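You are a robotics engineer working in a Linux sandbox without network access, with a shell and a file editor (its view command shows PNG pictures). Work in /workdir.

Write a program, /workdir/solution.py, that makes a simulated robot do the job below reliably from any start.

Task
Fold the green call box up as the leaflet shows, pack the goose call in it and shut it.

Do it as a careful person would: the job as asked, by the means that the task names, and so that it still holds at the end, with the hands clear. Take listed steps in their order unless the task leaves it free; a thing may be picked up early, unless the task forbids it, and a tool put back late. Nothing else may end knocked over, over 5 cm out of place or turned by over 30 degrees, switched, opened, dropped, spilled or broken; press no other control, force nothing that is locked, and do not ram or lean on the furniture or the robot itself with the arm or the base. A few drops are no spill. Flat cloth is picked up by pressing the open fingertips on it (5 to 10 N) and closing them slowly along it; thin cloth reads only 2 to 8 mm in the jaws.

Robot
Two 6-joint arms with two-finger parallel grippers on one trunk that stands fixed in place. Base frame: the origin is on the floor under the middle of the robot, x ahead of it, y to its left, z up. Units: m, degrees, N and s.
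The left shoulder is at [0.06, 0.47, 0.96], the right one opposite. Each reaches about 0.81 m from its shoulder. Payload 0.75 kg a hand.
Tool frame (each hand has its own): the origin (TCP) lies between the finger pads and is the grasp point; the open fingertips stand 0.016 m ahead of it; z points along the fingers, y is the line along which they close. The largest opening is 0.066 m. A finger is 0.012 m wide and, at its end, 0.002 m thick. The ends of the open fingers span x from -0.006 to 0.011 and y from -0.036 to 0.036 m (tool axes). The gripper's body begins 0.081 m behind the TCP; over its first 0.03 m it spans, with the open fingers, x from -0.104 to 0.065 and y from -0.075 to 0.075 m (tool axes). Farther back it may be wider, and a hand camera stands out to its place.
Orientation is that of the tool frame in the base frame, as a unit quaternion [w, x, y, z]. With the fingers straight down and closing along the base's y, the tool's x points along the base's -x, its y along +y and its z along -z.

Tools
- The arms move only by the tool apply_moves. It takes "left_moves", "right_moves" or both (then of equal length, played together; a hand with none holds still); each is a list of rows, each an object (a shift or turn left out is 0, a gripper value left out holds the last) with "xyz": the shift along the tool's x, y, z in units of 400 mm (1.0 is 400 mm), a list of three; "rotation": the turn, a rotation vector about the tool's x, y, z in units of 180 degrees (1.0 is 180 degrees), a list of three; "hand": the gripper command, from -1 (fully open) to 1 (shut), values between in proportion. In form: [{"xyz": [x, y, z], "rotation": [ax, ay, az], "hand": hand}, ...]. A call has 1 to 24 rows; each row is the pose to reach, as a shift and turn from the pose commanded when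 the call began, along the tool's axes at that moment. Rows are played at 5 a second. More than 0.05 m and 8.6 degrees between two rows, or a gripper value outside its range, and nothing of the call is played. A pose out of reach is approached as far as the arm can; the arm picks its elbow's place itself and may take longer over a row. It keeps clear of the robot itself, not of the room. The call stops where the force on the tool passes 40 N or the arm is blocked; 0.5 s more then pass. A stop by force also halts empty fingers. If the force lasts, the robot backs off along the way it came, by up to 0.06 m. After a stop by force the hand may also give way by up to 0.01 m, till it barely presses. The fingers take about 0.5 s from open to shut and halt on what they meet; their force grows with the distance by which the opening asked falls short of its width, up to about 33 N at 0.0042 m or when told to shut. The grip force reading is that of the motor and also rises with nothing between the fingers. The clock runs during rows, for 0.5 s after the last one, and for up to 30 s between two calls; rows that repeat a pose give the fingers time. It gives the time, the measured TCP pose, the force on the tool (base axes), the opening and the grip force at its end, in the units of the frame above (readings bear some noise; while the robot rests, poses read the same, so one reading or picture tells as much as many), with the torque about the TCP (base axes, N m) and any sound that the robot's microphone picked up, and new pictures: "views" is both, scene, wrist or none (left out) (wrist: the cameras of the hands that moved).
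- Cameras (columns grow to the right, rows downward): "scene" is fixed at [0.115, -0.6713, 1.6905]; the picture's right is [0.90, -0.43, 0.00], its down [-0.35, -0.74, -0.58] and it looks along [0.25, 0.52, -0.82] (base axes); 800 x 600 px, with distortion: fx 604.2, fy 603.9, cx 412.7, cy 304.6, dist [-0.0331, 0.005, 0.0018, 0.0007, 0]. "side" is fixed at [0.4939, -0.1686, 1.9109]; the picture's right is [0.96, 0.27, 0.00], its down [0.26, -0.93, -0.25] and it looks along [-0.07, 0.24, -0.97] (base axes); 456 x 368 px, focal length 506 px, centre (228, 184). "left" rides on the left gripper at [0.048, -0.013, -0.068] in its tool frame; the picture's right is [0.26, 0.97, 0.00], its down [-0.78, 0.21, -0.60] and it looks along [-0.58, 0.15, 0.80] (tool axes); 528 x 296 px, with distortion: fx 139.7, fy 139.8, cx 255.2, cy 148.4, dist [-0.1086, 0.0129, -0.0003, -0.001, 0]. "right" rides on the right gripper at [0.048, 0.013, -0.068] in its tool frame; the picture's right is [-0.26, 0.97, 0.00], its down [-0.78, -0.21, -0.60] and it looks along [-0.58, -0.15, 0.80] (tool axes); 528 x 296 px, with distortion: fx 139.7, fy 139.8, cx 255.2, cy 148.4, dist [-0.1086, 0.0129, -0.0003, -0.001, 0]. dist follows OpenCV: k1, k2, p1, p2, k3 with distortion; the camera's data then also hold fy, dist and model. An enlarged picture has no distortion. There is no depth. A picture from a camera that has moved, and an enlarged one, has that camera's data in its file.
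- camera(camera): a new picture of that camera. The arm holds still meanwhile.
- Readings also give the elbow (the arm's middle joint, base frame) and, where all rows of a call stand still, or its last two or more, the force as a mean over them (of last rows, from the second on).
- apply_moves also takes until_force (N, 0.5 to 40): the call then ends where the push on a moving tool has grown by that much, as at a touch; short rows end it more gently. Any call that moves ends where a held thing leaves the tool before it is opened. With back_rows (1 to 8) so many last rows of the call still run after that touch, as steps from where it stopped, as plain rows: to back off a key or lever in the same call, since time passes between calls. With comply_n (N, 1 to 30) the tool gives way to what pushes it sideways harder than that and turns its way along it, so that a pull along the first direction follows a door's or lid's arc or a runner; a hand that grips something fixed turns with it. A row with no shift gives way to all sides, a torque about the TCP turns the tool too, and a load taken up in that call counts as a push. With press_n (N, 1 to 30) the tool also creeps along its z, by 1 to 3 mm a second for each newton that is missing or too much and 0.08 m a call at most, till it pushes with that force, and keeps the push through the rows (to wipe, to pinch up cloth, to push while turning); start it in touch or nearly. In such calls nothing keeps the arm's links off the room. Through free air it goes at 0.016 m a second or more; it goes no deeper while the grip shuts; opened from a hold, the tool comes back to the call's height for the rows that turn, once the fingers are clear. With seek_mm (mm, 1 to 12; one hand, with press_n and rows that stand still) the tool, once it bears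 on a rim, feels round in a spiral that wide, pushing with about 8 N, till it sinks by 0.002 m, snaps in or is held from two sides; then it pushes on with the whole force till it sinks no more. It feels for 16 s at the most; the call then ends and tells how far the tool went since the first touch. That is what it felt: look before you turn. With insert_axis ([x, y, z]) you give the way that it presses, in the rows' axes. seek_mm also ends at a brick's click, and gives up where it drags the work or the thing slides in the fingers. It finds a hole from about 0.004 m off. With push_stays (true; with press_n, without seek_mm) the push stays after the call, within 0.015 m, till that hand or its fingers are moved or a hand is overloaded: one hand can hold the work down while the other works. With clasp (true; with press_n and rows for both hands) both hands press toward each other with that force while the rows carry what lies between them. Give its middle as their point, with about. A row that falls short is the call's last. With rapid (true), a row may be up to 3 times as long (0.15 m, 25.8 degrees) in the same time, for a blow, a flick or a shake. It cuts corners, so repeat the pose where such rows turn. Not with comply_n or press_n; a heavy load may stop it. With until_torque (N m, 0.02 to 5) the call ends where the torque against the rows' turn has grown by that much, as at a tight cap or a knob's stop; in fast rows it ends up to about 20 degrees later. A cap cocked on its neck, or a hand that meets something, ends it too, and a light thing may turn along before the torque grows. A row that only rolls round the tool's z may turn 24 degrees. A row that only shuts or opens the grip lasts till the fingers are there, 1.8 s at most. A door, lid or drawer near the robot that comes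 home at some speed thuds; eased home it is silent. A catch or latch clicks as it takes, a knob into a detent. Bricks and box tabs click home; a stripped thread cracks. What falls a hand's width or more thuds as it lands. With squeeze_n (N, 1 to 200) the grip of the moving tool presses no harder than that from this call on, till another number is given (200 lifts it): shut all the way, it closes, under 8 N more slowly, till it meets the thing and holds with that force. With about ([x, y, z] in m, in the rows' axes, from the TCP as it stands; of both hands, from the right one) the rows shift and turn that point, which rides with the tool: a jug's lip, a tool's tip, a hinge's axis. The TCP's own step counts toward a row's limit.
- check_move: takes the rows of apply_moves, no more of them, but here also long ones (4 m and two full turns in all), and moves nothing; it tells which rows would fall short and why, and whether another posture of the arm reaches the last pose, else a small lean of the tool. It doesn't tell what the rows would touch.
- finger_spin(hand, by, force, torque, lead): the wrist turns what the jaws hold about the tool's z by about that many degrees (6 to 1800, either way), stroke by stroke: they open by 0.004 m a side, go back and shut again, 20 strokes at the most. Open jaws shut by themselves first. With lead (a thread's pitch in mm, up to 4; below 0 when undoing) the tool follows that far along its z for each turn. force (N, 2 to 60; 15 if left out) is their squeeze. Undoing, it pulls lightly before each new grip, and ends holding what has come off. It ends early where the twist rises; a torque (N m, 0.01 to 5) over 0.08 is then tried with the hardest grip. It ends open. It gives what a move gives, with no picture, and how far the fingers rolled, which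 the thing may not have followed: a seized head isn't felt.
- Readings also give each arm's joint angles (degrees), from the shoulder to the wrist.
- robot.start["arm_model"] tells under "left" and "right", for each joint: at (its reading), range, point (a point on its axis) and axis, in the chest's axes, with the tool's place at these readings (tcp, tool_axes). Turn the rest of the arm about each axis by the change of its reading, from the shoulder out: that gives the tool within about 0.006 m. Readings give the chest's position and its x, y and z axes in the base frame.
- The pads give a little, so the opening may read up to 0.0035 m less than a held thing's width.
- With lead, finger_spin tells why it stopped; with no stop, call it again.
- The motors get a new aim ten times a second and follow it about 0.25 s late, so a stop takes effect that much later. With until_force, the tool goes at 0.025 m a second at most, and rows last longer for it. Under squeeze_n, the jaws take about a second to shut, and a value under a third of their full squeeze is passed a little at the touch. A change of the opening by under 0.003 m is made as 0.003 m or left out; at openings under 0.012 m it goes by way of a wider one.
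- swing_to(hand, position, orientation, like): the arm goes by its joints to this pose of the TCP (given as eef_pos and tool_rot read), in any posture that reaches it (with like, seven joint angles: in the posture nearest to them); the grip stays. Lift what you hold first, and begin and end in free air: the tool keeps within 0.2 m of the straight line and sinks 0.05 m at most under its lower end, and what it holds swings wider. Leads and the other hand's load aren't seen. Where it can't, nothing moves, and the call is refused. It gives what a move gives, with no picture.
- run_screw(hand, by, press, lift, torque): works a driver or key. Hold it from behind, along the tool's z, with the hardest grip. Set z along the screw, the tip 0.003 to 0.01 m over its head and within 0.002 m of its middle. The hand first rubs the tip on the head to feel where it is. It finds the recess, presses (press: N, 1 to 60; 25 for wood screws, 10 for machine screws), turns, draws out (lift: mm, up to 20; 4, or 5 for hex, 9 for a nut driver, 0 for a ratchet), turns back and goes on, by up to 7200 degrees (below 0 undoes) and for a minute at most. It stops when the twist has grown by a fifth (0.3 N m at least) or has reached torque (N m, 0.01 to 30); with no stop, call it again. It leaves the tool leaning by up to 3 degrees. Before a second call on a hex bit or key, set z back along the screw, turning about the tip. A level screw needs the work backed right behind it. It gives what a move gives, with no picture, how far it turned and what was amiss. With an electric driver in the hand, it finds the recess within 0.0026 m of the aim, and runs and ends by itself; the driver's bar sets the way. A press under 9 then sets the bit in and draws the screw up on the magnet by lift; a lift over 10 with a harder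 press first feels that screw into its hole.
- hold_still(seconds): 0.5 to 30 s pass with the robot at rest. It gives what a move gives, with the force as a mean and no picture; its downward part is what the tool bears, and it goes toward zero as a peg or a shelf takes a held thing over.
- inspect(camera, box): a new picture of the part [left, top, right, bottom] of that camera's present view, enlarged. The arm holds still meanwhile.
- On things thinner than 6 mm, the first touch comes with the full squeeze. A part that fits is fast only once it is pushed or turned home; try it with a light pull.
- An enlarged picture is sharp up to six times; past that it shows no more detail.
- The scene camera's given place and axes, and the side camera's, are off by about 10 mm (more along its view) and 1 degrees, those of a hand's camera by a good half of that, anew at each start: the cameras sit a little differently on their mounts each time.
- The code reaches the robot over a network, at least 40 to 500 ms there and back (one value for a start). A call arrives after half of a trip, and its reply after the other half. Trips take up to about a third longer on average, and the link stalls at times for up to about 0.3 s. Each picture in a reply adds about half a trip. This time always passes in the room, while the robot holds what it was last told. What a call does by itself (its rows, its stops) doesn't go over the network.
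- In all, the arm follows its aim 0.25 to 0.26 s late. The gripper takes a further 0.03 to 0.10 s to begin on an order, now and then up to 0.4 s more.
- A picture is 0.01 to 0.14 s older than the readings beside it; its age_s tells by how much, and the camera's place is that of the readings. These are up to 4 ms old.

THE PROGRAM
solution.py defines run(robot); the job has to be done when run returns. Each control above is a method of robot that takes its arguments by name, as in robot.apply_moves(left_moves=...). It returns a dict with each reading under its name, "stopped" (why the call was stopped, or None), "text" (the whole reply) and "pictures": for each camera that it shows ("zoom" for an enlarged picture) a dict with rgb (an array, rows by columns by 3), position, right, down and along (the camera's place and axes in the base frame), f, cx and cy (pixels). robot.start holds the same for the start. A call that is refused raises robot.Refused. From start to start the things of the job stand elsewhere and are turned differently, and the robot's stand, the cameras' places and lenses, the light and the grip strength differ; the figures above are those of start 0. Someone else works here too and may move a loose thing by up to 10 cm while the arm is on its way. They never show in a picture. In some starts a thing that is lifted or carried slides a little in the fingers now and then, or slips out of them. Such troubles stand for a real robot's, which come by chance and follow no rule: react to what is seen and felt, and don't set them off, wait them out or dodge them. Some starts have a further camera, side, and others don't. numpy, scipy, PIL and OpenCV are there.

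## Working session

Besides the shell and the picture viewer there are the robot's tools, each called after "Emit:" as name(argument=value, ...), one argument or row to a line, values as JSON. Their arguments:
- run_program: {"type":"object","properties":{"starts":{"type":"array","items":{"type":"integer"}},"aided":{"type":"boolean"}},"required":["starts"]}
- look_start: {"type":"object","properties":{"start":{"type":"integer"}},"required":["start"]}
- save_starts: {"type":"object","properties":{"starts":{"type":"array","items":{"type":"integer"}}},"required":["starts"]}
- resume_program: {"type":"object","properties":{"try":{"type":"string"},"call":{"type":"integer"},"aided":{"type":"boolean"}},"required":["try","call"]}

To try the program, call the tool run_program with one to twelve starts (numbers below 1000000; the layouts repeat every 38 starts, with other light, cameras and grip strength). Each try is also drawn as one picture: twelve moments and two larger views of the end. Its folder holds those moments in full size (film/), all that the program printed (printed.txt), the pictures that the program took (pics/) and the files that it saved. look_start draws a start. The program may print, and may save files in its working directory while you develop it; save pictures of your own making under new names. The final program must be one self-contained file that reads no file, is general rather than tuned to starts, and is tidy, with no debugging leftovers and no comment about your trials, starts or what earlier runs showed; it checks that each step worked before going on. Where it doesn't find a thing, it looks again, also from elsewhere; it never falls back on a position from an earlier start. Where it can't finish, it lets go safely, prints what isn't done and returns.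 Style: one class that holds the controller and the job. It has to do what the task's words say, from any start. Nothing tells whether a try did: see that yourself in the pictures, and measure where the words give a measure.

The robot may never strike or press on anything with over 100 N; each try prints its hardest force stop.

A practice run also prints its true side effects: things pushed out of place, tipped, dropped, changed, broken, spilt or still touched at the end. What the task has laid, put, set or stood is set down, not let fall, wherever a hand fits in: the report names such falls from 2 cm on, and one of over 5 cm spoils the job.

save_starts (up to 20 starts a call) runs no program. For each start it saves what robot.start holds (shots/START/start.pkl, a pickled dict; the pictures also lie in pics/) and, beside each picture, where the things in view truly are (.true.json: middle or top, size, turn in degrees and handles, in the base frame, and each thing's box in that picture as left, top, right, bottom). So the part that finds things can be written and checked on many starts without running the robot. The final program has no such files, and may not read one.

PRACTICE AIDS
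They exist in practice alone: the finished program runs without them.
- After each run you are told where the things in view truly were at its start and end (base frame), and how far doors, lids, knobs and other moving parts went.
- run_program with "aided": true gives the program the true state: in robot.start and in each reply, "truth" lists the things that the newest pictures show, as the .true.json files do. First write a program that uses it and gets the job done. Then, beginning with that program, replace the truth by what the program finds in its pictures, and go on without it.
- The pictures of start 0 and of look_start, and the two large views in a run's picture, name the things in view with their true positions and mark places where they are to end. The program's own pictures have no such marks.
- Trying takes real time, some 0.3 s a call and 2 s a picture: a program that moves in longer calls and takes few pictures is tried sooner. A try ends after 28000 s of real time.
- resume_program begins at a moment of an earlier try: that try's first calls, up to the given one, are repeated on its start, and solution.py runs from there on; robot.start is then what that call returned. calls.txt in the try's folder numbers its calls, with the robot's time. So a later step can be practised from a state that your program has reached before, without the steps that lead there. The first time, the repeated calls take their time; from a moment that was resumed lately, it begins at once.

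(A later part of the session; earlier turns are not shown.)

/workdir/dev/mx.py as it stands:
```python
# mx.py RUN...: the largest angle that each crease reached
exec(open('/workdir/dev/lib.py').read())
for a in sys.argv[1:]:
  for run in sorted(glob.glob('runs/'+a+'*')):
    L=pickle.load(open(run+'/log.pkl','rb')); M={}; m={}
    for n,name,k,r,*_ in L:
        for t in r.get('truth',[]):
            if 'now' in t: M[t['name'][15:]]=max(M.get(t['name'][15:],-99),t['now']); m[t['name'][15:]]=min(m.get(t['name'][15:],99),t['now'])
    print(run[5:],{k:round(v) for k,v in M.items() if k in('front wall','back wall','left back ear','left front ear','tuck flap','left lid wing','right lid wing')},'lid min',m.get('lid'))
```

```bash
cd /workdir && bash dev/sum.sh 072 | cut -c1-330 | grep -v "^  cal\|^  parked\|^  earsL\|^  earsR\|^  faced"
```

```text
runs/072_start42
  loose 170 box=(353,64,742,89) F=26 Lid=9 LOOKOFF8 LOOKOFF8 LOOKOFF7 LOOKOFF7 LOOKOFF7 LOOKOFF7 LOOKOFF7 LOOKOFF7 LOOKOFF8 LOOKOFF7 LOOKOFF7
  walls 195 box=(354,66,741,89) F=88 B=85 Lid=-5 T=10 Lfe=-13 Rfe=-13 Lbe=-8 Rbe=-8 bears 3.6 look0.77 LOOKOFF7
  END box=(342,23,791,-25,76) Lo=52 F=85 B=78 Lfe=90 Lbe=87 Li=71 Lt=33 tab t46 i101 look0.00 WITHDRAW
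Not done: lock the left side, lock the right side, fold the wings and the flap, pack the call, shut the lid (the box is not to be seen in a shape that is known).
runs/072_start48
  loose 122 box=(346,64,742,89) F=25 Lid=12 LOOKOFF7 look0.82 LOOKOFF7 LOOKOFF7 LOOKOFF7 LOOKOFF7 LOOKOFF7
  walls 147 box=(346,63,741,89) F=90 B=86 Lid=-8 Lfe=-19 Rfe=-19 Lbe=-12 Rbe=-12 bears 3.2 look0.86{'front':(79,90,1)} LOOKOFF7
  END box=(395,23,786,12,59) F=84 B=77 Lfe=90 Lbe=88 Rbe=89 Li=73 Lo=52 Lt=34 #217SLIP tab t48 i107 look0.00 WITHDRAW
Not done: lock the left side, lock the right side, fold the wings and the flap, pack the call, shut the lid (the box is not to be seen in a shape that is known).
runs/072_start49
  loose 122 box=(338,47,742,94) F=23 Lid=11 look0.87 #56stop LOOKOFF6 LOOKOFF6 LOOKOFF6
  walls 151 box=(336,49,741,94) F=93 B=86 Lid=-17 Lfe=-28 Rfe=-28 Rbe=-14 Lbe=-14 bears -1.8 #139stop look0.74
  END box=(385,-3,741,1) look0.00 WITHDRAW
Not done: turn the box, fold the left ears, fold the right ears, lock the left side, lock the right side, fold the wings and the flap, pack the call, shut the lid (the box is not to be seen in a shape that is known).
runs/072_start50
  loose 92 box=(333,58,742,89) F=12 Lid=13
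  walls 117 box=(336,56,741,89) F=88 B=86 Lid=-7 Lfe=-13 Rfe=-13 Lbe=-11 Rbe=-11 bears 3.1
  END box=(415,44,741,-17) F=89 Lfe=93 Lbe=83 Li=60 Lo=50 Lt=33 #185SLIP WITHDRAW
Not done: lock the left side, lock the right side, fold the wings and the flap, pack the call, shut the lid (it found no way there; nothing moved).
runs/072_start51
  END box=(347,64,742,90) F=12 LOOKOFF7 LOOKOFF7 LOOKOFF7 LOOKOFF6 LOOKOFF7 LOOKOFF6 LOOKOFF7 LOOKOFF7 LOOKOFF7 LOOKOFF6 LOOKOFF7 LOOKOFF7 LOOKOFF7 LOOKOFF7 LOOKOFF7 LOOKOFF7 LOOKOFF6 LOOKOFF7 WITHDRAW
Not done: fold the front and back walls, turn the box, fold the left ears, fold the right ears, lock the left side, lock the right side, fold the wings and the flap, pack the call, shut the lid (no fingertip gets under the blank).
runs/072_start52
  loose 125 box=(347,56,742,94) F=26 Lid=10 LOOKOFF6 LOOKOFF6 LOOKOFF6
  walls 150 box=(347,54,741,94) F=90 Lid=-8 B=85 T=12 Lfe=-17 Rfe=-17 Lbe=-10 Rbe=-10 bears 2.7 look0.71 LOOKOFF7
  END box=(324,47,791,-27,71) F=84 B=76 Lfe=90 Lo=52 Lbe=86 Rbe=88 Ro=-9 Li=73 Lt=34 tab t47 i104 look0.00 WITHDRAW
Not done: lock the left side, lock the right side, fold the wings and the flap, pack the call, shut the lid (the box is not to be seen in a shape that is known).
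runs/072_start53
  loose 112 box=(340,57,741,92) F=15 Lid=12
  walls 137 box=(343,56,741,93) F=89 B=86 Lid=-6 Lfe=-14 Rfe=-14 Lbe=-10 Rbe=-10 bears 2.7
  failedsideL 226 box=(395,-3,741,-7) F=89 B=78 Lfe=93 Lbe=87 Rbe=86 Li=64 Lo=50 Lt=34 #209SLIP #213SLIP WITHDRAW LOOKOFF6 FAILED-sideL
  END box=(337,55,794,-23,80) B=82 Rbe=82 Ro=-33 Li=70 tab t49 i106 look0.00 WITHDRAW
Not done: lock the left side, lock the right side, fold the wings and the flap, pack the call, shut the lid (the box is not to be seen in a shape that is known).
runs/072_start54
  loose 145 box=(336,54,742,92) F=27 Lid=8
  walls 170 box=(337,55,741,91) F=91 Lid=-8 B=87 Lfe=-22 Rfe=-22 Rbe=-13 Lbe=-13 bears 0.4
  END box=(341,-41,792,-2,75) F=88 B=79 Lfe=90 Rbe=95 Ro=-6 Lbe=89 Lo=51 Li=72 Lt=34 #240SLIP tab t47 i102 look0.00 WITHDRAW
Not done: lock the left side, lock the right side, fold the wings and the flap, pack the call, shut the lid (the box is not to be seen in a shape that is known).
```

```bash
cd /workdir && awk '/== earsR/{f=1} f' runs/072_start48/out.txt | head -48 | cut -c1-190
```

```text
== earsR call 204 t=475
#205 L[-39 380 204] e[-0 0 0] R[-50 38 99] e[1 -2 -1] |
#206 R[-52 39 32] e[-0 -1 -1] g2.0 | F=90 box=(388,-1,741,1)
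#207 R[-52 40 32] e[-0 0 -1] g2.0 F[1 -1 21] | box=(403,-2,742,-10)
#208 L[3 265 70] e[0 0 0] g0.0 | box=(404,-2,742,-10)
#209 L[3 255 18] e[0 -0 0] g0.0 R[-53 50 42] e[-2 1 -3] g2.0 | Ro=8 Rt=1 box=(402,-8,758,-10,9)
#210 L[3 204 18] e[-0 -1 -0] g0.0 |
#211 R[-50 41 32] e[2 1 -1] g2.0 F[-2 6 20] | B=73 Li=7 Lo=11 Lt=8 Ro=1 box=(407,-5,742,-12)
#212 L[2 118 102] e[-1 -3 0] | Li=6 Lo=74 Lt=7
#213 L[7 57 81] e[4 3 1] | Lfe=105 Li=11 Lo=91 Lt=58 box=(407,-5,741,-12)
#214 L[7 55 55] e[4 2 1] | Lbe=100 Lfe=103 Li=48 Lt=66
#215 L[8 69 36] e[5 -3 9] | B=72 Lbe=94 Lfe=99 Li=96 Lt=56
#216 R[-51 38 100] e[0 -2 0] | B=73 Lbe=90 Lfe=94 Li=103 Lo=89 Lt=52 Ro=0 box=(407,-4,741,-12)
#217 R[-68 62 88] e[-57 -69 -17] g0.0 | Lbe=89 Lfe=93 Li=108 Lt=50 box=(407,-4,742,-12) stopped in row 4 (left hand): the held thing left the tool; the commanded pose is now the measured one
#218 |
#219 | Li=109 Lt=49 Rbe=97
#220 L[8 72 31] e[5 -0 4] | Li=110 box=(407,-4,741,-12)
#221 R[-10 125 111] e[-0 -0 1] g0.0 | Lt=50
#222 R[24 78 70] e[0 2 -2] g0.0 | B=74
#223 R[23 75 60] e[15 -1 12] g0.0 F[8 -4 17] | Li=111 Lt=49 Rbe=101 box=(406,0,741,-12)
#224 R[13 75 70] e[1 -1 -2] g0.0 | Lfe=92 Lt=50 Rbe=97 box=(405,0,741,-13)
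#225 L[5 93 29] e[0 1 -1] g9.2 | B=75 Lbe=90 Lfe=90 Li=124 Lo=90 Lt=54 box=(406,-3,746,-12,2)
#226 L[5 92 29] e[1 0 0] g11.6 | Li=122 Lt=52 box=(408,-2,742,-11)
#227 L[3 94 14] e[-1 2 -2] g10.9 | B=76 Li=123 Lt=55 box=(407,0,741,-11)
#228 L[4 92 27] e[0 -0 -0] | Li=122 Lt=48 Ro=4 box=(408,1,748,-12,4)
#229 R[24 75 70] e[-0 -1 -2] g0.0 | box=(408,1,749,-12,4)
#230 R[21 76 59] e[14 -0 11] g0.0 F[6 -3 18] | B=77 Rbe=98
#231 R[15 74 73] e[3 -1 1] g0.0 | Lt=49 Rbe=94 box=(407,1,749,-12,4)
#232 L[5 92 29] e[1 0 -1] g8.2 | B=78 Lt=57 Rbe=95 Ro=1 box=(408,-3,758,-11,1)
#233 L[5 91 28] e[1 -1 -1] g8.8 | Lt=58 box=(408,-4,754,-11,1)
#234 L[-1 98 8] e[-5 5 -8] g9.5 F[-5 5 15] | Li=121 Lt=59 Ro=0 box=(404,3,741,-11)
#235 L[6 91 26] e[2 -1 -1] | B=79 Li=119 Lt=55 Ro=3 box=(408,-1,752,-12,5)
#236 R[24 76 72] e[-0 -0 0] g0.0 | Li=120
#237 R[10 73 53] e[2 -3 5] g0.0 | B=92 Li=119 Rbe=100 Ro=5 box=(409,0,750,-11,5)
#238 R[13 74 72] e[1 -2 0] g0.0 | B=87 Lid=-6 Rbe=96 Ro=4 box=(409,-1,751,-11,5)
#239 L[6 92 29] e[2 0 -1] g8.5 | Lt=60 Rbe=92 Ro=0 box=(409,-3,760,-11,2)
#240 L[5 92 28] e[1 -0 -1] g8.8 | Li=118 Lt=61 box=(408,-3,757,-11,2)
#241 L[-3 99 7] e[-6 7 -9] g9.2 F[-9 8 16] | Lt=62 box=(402,5,741,-11)
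#242 L[6 91 25] e[2 -1 -2] | B=86 Lt=57 Ro=2 box=(406,-2,750,-12,4)
#243 L[5 92 100] e[1 0 0] | B=85 Lbe=89 Lfe=89 Li=107 Lo=88 Lt=48 Rbe=89 Ro=6 Rt=2 box=(403,14,794,-14,20)
#244 R[-11 125 110] e[-1 -0 0] g0.0 | Ri=2 Ro=5 box=(403,14,795,-14,20)
  tab t48 i107
#245 L[-5 83 73] e[0 1 -1] g8.2 | B=83 Lbe=90 Lfe=90 Li=121 Lo=90 Lt=59 Rfe=102 Ro=-2 Rt=-1 box=(389,21,883,-10,67)
#246 L[-13 87 49] e[-8 5 -16] g8.2 | Li=120 Ri=-1 box=(382,25,859,-8,67)
#247 L[-16 88 41] e[-11 6 -24] g8.2 | box=(380,27,850,-7,67)
#248 L[-7 111 108] e[-2 1 -2] g8.2 | box=(392,49,919,-9,68)
#249 L[-50 166 200] e[-0 -1 1] R[38 277 200] e[2 0 0] | B=77 F=84 Lbe=88 Li=73 Lo=52 Lt=34 Lid=-7 Ri=1 Ro=0 Rt=1 box=(395,23,786,12,59)
#254 L[-99 207 162] e[1 1 -1] R[4 332 163] e[-1 -0 0] |
```

```bash
cd /workdir && python3 dev/mx.py 072 | cut -c1-200; cat dev/pry.py; for s in 51 42 54 48; do grep -h "offset\|seen-true" runs/072_start$s/out.txt; python3 dev/pry.py 072_start$s | cut -c1-200; done
```

```text
072_start42 {'right lid wing': 0, 'left back ear': 156, 'left front ear': 172, 'left lid wing': 2, 'back wall': 145, 'front wall': 148, 'tuck flap': 13} lid min -34.9
072_start48 {'left back ear': 163, 'back wall': 147, 'left front ear': 172, 'front wall': 151, 'left lid wing': 0, 'tuck flap': 8, 'right lid wing': 0} lid min -38.4
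072_start49 {'left back ear': 0, 'left lid wing': 0, 'back wall': 149, 'left front ear': 0, 'front wall': 155, 'tuck flap': 8, 'right lid wing': 0} lid min -39.9
072_start50 {'left lid wing': 0, 'left back ear': 164, 'back wall': 146, 'tuck flap': 8, 'right lid wing': 0, 'left front ear': 172, 'front wall': 148} lid min -36.8
072_start51 {'right lid wing': 0, 'left front ear': 0, 'left back ear': 0, 'back wall': 0, 'front wall': 55, 'left lid wing': 0, 'tuck flap': 1} lid min -0.8
072_start52 {'back wall': 146, 'left back ear': 163, 'front wall': 150, 'left front ear': 172, 'left lid wing': 4, 'tuck flap': 16, 'right lid wing': 1} lid min -37.2
072_start53 {'back wall': 146, 'left lid wing': 1, 'left back ear': 160, 'tuck flap': 8, 'right lid wing': 0, 'front wall': 149, 'left front ear': 172} lid min -36.9
072_start54 {'right lid wing': 0, 'left back ear': 161, 'left lid wing': 1, 'back wall': 148, 'left front ear': 172, 'front wall': 152, 'tuck flap': 6} lid min -39.1
exec(open('/workdir/dev/lib.py').read())
import re
for run in sorted(glob.glob('runs/'+sys.argv[1]+'*')):
    L=pickle.load(open(run+'/log.pkl','rb')); lines={int(l.split()[0][1:]):l.strip() for l in open(run+'/out.txt') if l[0]=='#'}
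    print(run)
    ns=[l[0] for l in L if 'pry' in l[6]['where'] and l[1]=='apply_moves']
    for i,n in enumerate(ns):
        if n-1 not in ns: k=0; print('  --')
        if k in(2,3,4,5): print('   ',lines[n][:150],'gf',[round(L[n-1][3][h+'_gripper_force'],1) for h in HANDS])
        k+=1
offset [-0.77 1.15 -1.08 3.53 1.43 -0.94] [0.50 0.24 -0.47 -0.71 1.81 2.37]
  seen-true [-7.1 0.1 -0.1]
runs/072_start51
  --
    #91 L[18 -18 0] e[3 4 -6] F[4 2 21] R[-118 38 -0] e[-1 -1 -1] | box=(348,66,741,89) gf [0.1, 0.0]
    #92 R[-110 34 5] e[2 2 1] | F=4 box=(349,67,741,89) gf [0.1, 9.4]
    #93 R[-70 -1 38] e[29 -34 1] F[-13 -9 2] | F=3 box=(349,68,741,89) gf [0.2, 0.0]
    #94 R[-135 63 20] e[-0 1 -0] | gf [0.1, 0.0]
  --
    #103 L[19 -17 0] e[4 5 -6] F[5 5 24] R[-120 40 0] e[-0 -2 -0] | box=(349,67,741,89) gf [0.0, 0.1]
    #104 R[-107 31 6] e[5 -1 3] | F=9 box=(351,69,741,90) gf [0.1, 9.2]
    #105 R[-80 9 35] e[20 -23 -3] | F=55 gf [0.1, 2.0]
    #106 R[-135 62 21] e[-0 0 1] | F=26 gf [0.0, 0.0]
  --
    #115 L[270 -0 -1] e[0 2 -2] R[-16 21 6] e[-1 -1 -0] F[-8 -3 24] | box=(352,70,741,89) gf [0.0, 0.0]
    #116 L[252 4 4] e[-14 4 1] | gf [0.0, 0.0]
    #117 L[213 5 113] e[-9 5 -7] | gf [0.1, 0.1]
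    #118 L[288 -9 66] e[-0 0 1] | gf [0.1, 0.1]
  --
    #127 L[277 -2 -2] e[2 2 -2] R[-16 19 6] e[-1 -3 -0] F[-14 -8 27] | box=(352,71,741,89) gf [0.1, 0.1]
    #128 L[252 4 5] e[-14 4 2] | gf [0.0, 0.0]
    #129 L[213 5 112] e[-9 5 -7] | box=(353,71,741,89) gf [0.1, 0.0]
    #130 L[288 -9 64] e[-1 -0 -0] | box=(353,72,741,89) gf [0.0, 0.0]
  --
    #139 L[271 -2 -1] e[0 0 -1] R[-15 21 6] e[-0 -1 -0] F[-4 -0 24] | box=(353,71,741,89) gf [0.0, 0.0]
    #140 L[252 3 5] e[-14 4 2] | box=(353,72,741,89) gf [0.2, 0.0]
    #141 L[213 5 113] e[-10 5 -7] | gf [0.0, 0.0]
    #142 L[288 -8 64] e[-0 0 -1] | gf [0.0, 0.0]
  --
    #160 L[274 -2 -1] e[1 2 -2] R[-16 21 6] e[-1 -1 -0] F[-12 -7 26] | B=0 Lid=0 box=(344,57,741,92) gf [0.1, 0.1]
    #161 L[253 2 6] e[-13 2 3] | gf [0.0, 0.1]
    #162 L[215 5 114] e[-7 5 -6] | box=(344,57,741,91) gf [0.1, 0.0]
    #163 L[289 -13 65] e[1 -1 0] | box=(344,58,741,91) gf [0.2, 0.1]
  --
    #172 L[270 0 -1] e[0 2 -1] R[-16 20 6] e[-1 -2 -0] F[-9 -6 27] | box=(344,58,741,92) gf [0.1, 0.1]
    #173 L[254 3 5] e[-12 3 2] | box=(345,59,741,92) gf [0.2, 0.0]
    #174 L[215 5 113] e[-8 5 -7] | gf [0.1, 0.1]
    #175 L[288 -12 65] e[-0 -1 -0] | gf [0.0, 0.1]
  --
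    #184 L[275 -3 -1] e[-0 2 -2] R[-17 20 6] e[-2 -2 -0] F[-9 -5 26] | gf [0.0, 0.0]
    #185 L[253 2 6] e[-13 2 2] | box=(345,60,741,91) gf [0.0, 0.0]
    #186 L[214 6 114] e[-8 6 -6] | F=12 gf [0.0, 0.0]
    #187 L[288 -11 65] e[-0 0 -0] | gf [0.0, 0.0]
  --
    #196 L[271 -1 -1] e[-0 2 -2] R[-17 20 6] e[-2 -2 -0] F[-12 -8 26] | box=(345,60,741,91) gf [0.1, 0.1]
    #197 L[252 2 6] e[-13 3 3] | box=(346,60,741,91) gf [0.0, 0.0]
    #198 L[214 5 113] e[-8 5 -6] | box=(346,61,741,91) gf [0.0, 0.1]
    #199 L[288 -11 65] e[-0 0 0] | gf [0.1, 0.0]
  --
    #208 L[273 -3 -2] e[0 0 -2] R[-16 21 6] e[-1 -1 -0] F[-6 -3 25] | box=(346,61,741,91) gf [0.0, 0.0]
    #209 L[251 4 6] e[-14 4 3] | box=(346,62,741,91) gf [0.0, 0.0]
    #210 L[214 4 114] e[-9 4 -5] | gf [0.0, 0.1]
    #211 L[289 -13 65] e[1 -1 0] | gf [0.0, 0.1]
  --
    #220 L[270 -1 -2] e[0 1 -2] R[-16 21 6] e[-1 -1 -0] F[-4 -1 23] | gf [0.0, 0.0]
    #221 L[252 4 6] e[-14 4 3] | box=(347,63,741,91) gf [0.0, 0.0]
    #222 L[215 5 113] e[-8 5 -7] | gf [0.0, 0.0]
    #223 L[287 -14 65] e[-1 -3 0] | gf [0.1, 0.1]
  --
    #232 L[276 -3 -2] e[1 1 -2] R[-16 20 5] e[-1 -2 -1] F[-9 -4 26] | Rt=0 box=(347,63,741,90) gf [0.0, 0.1]
    #233 L[253 3 6] e[-13 3 2] | gf [0.1, 0.1]
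    #234 L[214 6 113] e[-9 6 -7] | box=(347,64,741,90) gf [0.0, 0.1]
    #235 L[288 -14 65] e[-0 -3 0] | gf [0.1, 0.0]
offset [-0.52 1.41 -1.28 0.26 3.83 -2.39] [2.59 0.06 -0.42 -3.56 -1.25 7.36]
  seen-true [-6.6 4.8 0.2]
runs/072_start42
  --
    #89 L[18 -17 -1] e[3 5 -6] F[5 3 20] R[-119 36 2] e[-2 -2 1] F[-10 -6 16] | box=(342,56,741,91) gf [0.2, 0.8]
    #90 R[-109 30 6] e[3 -2 3] F[-20 -2 -6] | F=4 box=(344,57,741,91) gf [0.0, 9.3]
    #91 R[-68 -4 37] e[31 -37 -0] | F=6 box=(345,58,741,91) gf [0.1, 0.1]
    #92 R[-134 58 21] e[0 -0 1] F[11 12 -6] | gf [0.1, 0.1]
  --
    #101 L[20 -19 -0] e[4 3 -6] F[9 6 20] R[-121 40 2] e[-2 -1 2] F[-6 -4 17] | box=(345,57,741,91) gf [0.0, 1.1]
    #102 R[-105 30 8] e[7 -2 5] | F=13 box=(347,59,741,92) gf [0.0, 9.5]
    #103 R[-78 7 35] e[22 -25 -3] F[-16 -10 3] | F=56 gf [0.1, 2.4]
    #104 R[-134 59 21] e[1 1 1] F[11 13 -6] | F=26 gf [0.0, 0.0]
  --
    #113 L[270 -1 -1] e[1 2 -2] R[-17 21 7] e[-2 -1 1] F[-10 -7 26] | box=(347,59,741,91) gf [0.1, 0.0]
    #114 L[263 3 1] e[-2 3 -2] | B=1 box=(348,60,741,91) gf [5.3, 0.0]
    #115 L[212 5 115] e[-10 5 -5] | B=0 gf [0.1, 0.0]
    #116 L[287 -12 64] e[-2 0 -1] | gf [0.1, 0.1]
  --
    #125 L[275 -3 -2] e[-0 2 -2] R[-17 23 8] e[-2 1 2] F[-11 -7 27] | gf [0.0, 0.0]
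    #126 L[263 3 3] e[-3 3 -1] | B=1 Lid=1 box=(349,61,741,91) gf [4.9, 0.0]
    #127 L[213 5 114] e[-9 5 -6] | Lid=-1 T=1 gf [0.0, 0.1]
    #128 L[288 -11 64] e[0 0 -1] | gf [0.0, 0.0]
  --
    #137 L[272 -0 -1] e[1 2 -1] R[-16 21 7] e[-1 -1 1] F[-6 -3 26] | B=0 box=(349,62,741,91) gf [0.1, 0.1]
    #138 L[264 2 2] e[-2 2 -1] | Lid=1 box=(350,62,741,90) gf [5.6, 0.0]
    #139 L[215 5 113] e[-8 5 -7] | B=1 Lid=-1 box=(351,62,741,90) gf [0.1, 0.0]
    #140 L[287 -11 63] e[-1 -0 -2] | gf [0.0, 0.1]
  --
    #149 L[273 -3 -1] e[-0 -0 -1] R[-16 24 7] e[-1 2 1] F[-5 -1 27] | B=0 box=(351,63,741,90) gf [0.0, 0.0]
    #150 L[264 3 2] e[-2 3 -1] | Lid=0 T=0 box=(352,64,741,90) gf [5.7, 0.0]
    #151 L[214 6 112] e[-9 6 -8] | Lid=-1 T=1 box=(352,64,741,89) gf [0.3, 0.1]
    #152 L[288 -13 66] e[0 -3 1] | gf [0.1, 0.1]
  --
    #161 L[270 -0 -2] e[0 1 -3] R[-15 23 7] e[0 1 1] F[-5 -1 26] | gf [0.0, 0.1]
    #162 L[263 3 2] e[-3 3 -1] | B=1 Lid=0 box=(353,65,741,89) gf [5.3, 0.1]
    #163 L[221 1 113] e[-1 1 -7] | B=8 Lid=33 T=7 gf [2.0, 0.1]
    #164 L[287 -11 65] e[-1 -1 -0] | B=0 Lid=9 T=1 gf [0.0, 0.0]
offset [-1.35 -0.09 0.00 1.27 1.43 0.36] [0.07 -0.60 0.39 1.07 -1.77 2.27]
  seen-true [0.2 3.5 1.1]
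runs/072_start54
  --
    #88 L[17 -20 5] e[2 2 -1] F[7 3 26] R[-118 38 5] e[-1 -0 4] F[-10 -8 19] | box=(333,52,741,92) gf [0.0, 0.2]
    #89 R[-113 37 8] e[-1 4 4] F[-20 -1 -7] | F=2 gf [0.1, 9.8]
    #90 R[-107 37 32] e[-7 5 -6] F[-31 -10 5] | F=27 gf [0.0, 8.4]
    #91 R[-134 58 21] e[0 1 1] F[12 12 -7] | F=9 gf [0.1, 0.1]
  --
    #100 L[18 -21 5] e[3 1 -1] F[7 5 26] R[-120 40 4] e[-1 0 4] F[-8 -6 18] | box=(334,52,741,92) gf [0.0, 0.7]
    #101 R[-108 33 8] e[4 1 5] F[-22 -4 -5] | F=13 gf [0.0, 9.6]
    #102 R[-78 10 36] e[21 -23 -1] F[-17 -8 2] | F=59 gf [0.1, 2.0]
    #103 R[-133 56 21] e[2 -1 0] F[12 12 -7] | F=27 gf [0.1, 0.0]
  --
    #112 L[270 -1 0] e[-0 2 -0] R[-14 20 11] e[1 -2 5] F[-9 -7 30] | box=(334,53,741,92) gf [0.0, 0.0]
    #113 L[265 2 3] e[-1 2 -1] | gf [6.4, 0.1]
    #114 L[213 5 118] e[-9 5 -2] | box=(335,53,741,92) gf [0.2, 0.1]
    #115 L[288 -13 65] e[-0 -0 0] | gf [0.0, 0.0]
  --
    #124 L[275 -3 0] e[-0 3 -0] R[-14 21 11] e[1 -1 5] F[-9 -5 30] | box=(335,53,741,92) gf [0.1, 0.1]
    #125 L[265 3 2] e[-1 3 -1] | gf [6.1, 0.0]
    #126 L[215 5 114] e[-7 5 -6] | Lid=3 box=(336,54,741,92) gf [0.1, 0.1]
    #127 L[288 -13 65] e[0 -0 0] | gf [0.1, 0.1]
  --
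    #136 L[271 -1 0] e[0 2 0] R[-15 21 11] e[0 -0 5] F[-8 -5 27] | box=(336,54,741,92) gf [0.0, 0.0]
    #137 L[263 4 2] e[-3 4 -1] | gf [5.8, 0.1]
    #138 L[219 2 114] e[-3 2 -6] | B=14 Lid=29 T=6 gf [1.1, 0.1]
    #139 L[289 -13 65] e[0 0 -0] | B=0 Lid=8 T=1 gf [0.1, 0.1]
offset [-0.61 -0.26 0.15 1.34 2.52 0.65] [1.38 -0.21 0.13 -2.44 0.33 2.83]
  seen-true [-7.1 0.4 0.0]
runs/072_start48
  --
    #77 L[16 -21 6] e[1 1 0] F[8 5 28] R[-118 38 2] e[-1 -1 1] F[-8 -6 16] | box=(343,62,741,89) gf [0.1, 1.0]
    #78 R[-111 33 5] e[1 1 2] F[-16 2 -8] | F=3 box=(343,63,741,89) gf [0.1, 9.4]
    #79 R[-71 -2 38] e[29 -35 1] | F=0 box=(344,63,741,89) gf [0.0, 0.0]
    #80 R[-134 62 19] e[1 -0 -1] F[11 12 -7] | gf [0.1, 0.1]
  --
    #89 L[16 -19 6] e[1 3 0] F[6 3 26] R[-119 40 2] e[0 -1 1] | box=(344,63,741,89) gf [0.1, 0.1]
    #90 R[-109 34 7] e[3 2 3] | F=4 gf [0.0, 10.8]
    #91 R[-70 -2 38] e[30 -35 0] | F=6 box=(345,63,741,89) gf [0.0, 0.0]
    #92 R[-134 61 20] e[1 -0 0] F[12 11 -6] | gf [0.3, 0.1]
  --
    #101 L[16 -21 6] e[1 1 0] F[7 5 27] R[-117 37 2] e[-1 -0 1] | box=(345,63,741,89) gf [0.1, 0.1]
    #102 R[-108 30 6] e[4 -2 3] | F=9 gf [0.1, 9.1]
    #103 R[-80 10 35] e[19 -22 -3] F[-17 -8 3] | F=56 box=(345,63,741,90) gf [0.0, 2.2]
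    #104 R[-135 60 18] e[-0 -1 -2] F[12 12 -7] | F=25 gf [0.0, 0.1]
  --
    #113 L[275 -3 1] e[-0 2 1] R[-16 21 7] e[-1 -1 1] F[-10 -6 25] | box=(345,64,741,90) gf [0.1, 0.1]
    #114 L[264 1 3] e[-2 1 -0] | gf [5.2, 0.1]
    #115 L[222 0 115] e[-0 0 -5] | B=6 Lid=34 T=8 box=(346,64,741,89) gf [2.7, 0.1]
    #116 L[288 -9 65] e[-1 1 -0] | B=0 Lid=12 T=1 gf [0.1, 0.2]
```

```bash
cd /workdir && tail -12 runs/072_start50/out.txt | cut -c1-260; tail -3 runs/072_start50/calls.txt | cut -c1-300; grep -n -B3 -A8 "stopped" runs/072_start49/out.txt | tail -16 | cut -c1-240
```

```text
#179 L[2 257 17] e[-1 2 -1] g0.0 R[-53 50 42] e[-1 1 -3] g1.8 | F=89 Ro=11 Rt=1 box=(403,-4,762,-10,11)
#180 L[3 205 17] e[-0 0 -1] g0.0 |
#181 R[-51 41 31] e[0 1 -2] g1.8 F[1 1 16] | F=90 Li=7 Lo=12 Lt=8 Ro=1 box=(406,-3,742,-12)
#182 L[1 118 102] e[-2 -3 0] | Li=5 Lo=75 Lt=7
#183 L[5 57 81] e[2 2 0] | F=89 Lfe=105 Li=11 Lo=91 Lt=60 box=(406,-3,741,-12)
#184 L[5 53 53] e[2 0 -1] | Lfe=103 Li=51 Lo=90 Lt=65
#185 L[8 72 33] e[4 -1 7] | F=90 Lbe=90 Lfe=94 Li=105 Lo=89 Lt=52 stopped in row 3 (left hand): the held thing left the tool; the commanded pose is now the measured one
WITHDRAW
#186 | B=70 Lbe=89 Lfe=93 Lt=51 box=(406,-3,742,-12)
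#187 R[-51 70 156] e[0 -2 1] | Li=106
#188 L[-128 328 204] e[-1 -1 0] | F=89 Lbe=83 Li=60 Ro=0 box=(415,44,741,-17)
#189 R[11 384 205] e[0 -1 1] | Lo=50 Lt=33
187 366.1 s apply_moves
188 368.9 s apply_moves
189 372.3 s apply_moves
39-  look 0.91 [1.4 6.0 0.4] {}
40-LOOKOFF6
41-#66 L[237 43 70] e[-1 -2 -0] g0.0 R[-81 113 70] e[-1 -2 -0] g0.0 |
--
100-#136 L[55 -0 145] e[1 -0 1] | B=64 Lid=43 T=1
101-#137 L[236 -23 25] e[1 -1 -0] g0.0 | B=26 Lid=20
102-#138 L[112 -23 24] e[2 -1 -1] g0.0 | B=44 Lid=28
103:#139 L[8 -21 39] e[0 1 6] g0.0 | B=140 Lbe=-8 Lfe=-36 Lid=-26 Rbe=-8 Rfe=-36 Ro=1 T=0 box=(341,48,741,94) stopped in row 12 (left hand): the force on the tool passed its limit at 40 N (the readings are from after the
104-#140 | Lfe=-35 Rfe=-35
105-#141 | B=139 F=149 Lfe=-34 Lid=-25 Rfe=-34
106-#142 R[-18 21 31] e[1 -1 0] g0.0 F[-10 -4 15] | F=150 Lid=-26
107-#143 L[6 -22 36] e[-2 0 4] g0.0 F[20 11 24] | B=143 F=151 Lbe=-11 Lfe=-38 Lid=-32 Rbe=-11 Rfe=-38
108-#144 | B=149 F=155 Lbe=-30 Lfe=-53 Lid=-40 Rbe=-30 Rfe=-53
109-#145 L[76 -21 49] e[1 1 -0] g0.0 R[-71 23 41] e[0 1 0] g0.0 F[8 10 -10] | B=86 F=93 Lbe=-14 Lfe=-28 Lid=-17 Rbe=-14 Rfe=-28 Ro=0 box=(336,49,741,94)
110-#146 L[134 -24 68] e[-1 -2 -1] g0.0 R[-112 22 78] e[-1 -0 -2] g0.0 |
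111-#147 L[268 -4 175] e[1 0 -1] R[-232 -37 177] e[-1 1 -0] |
```

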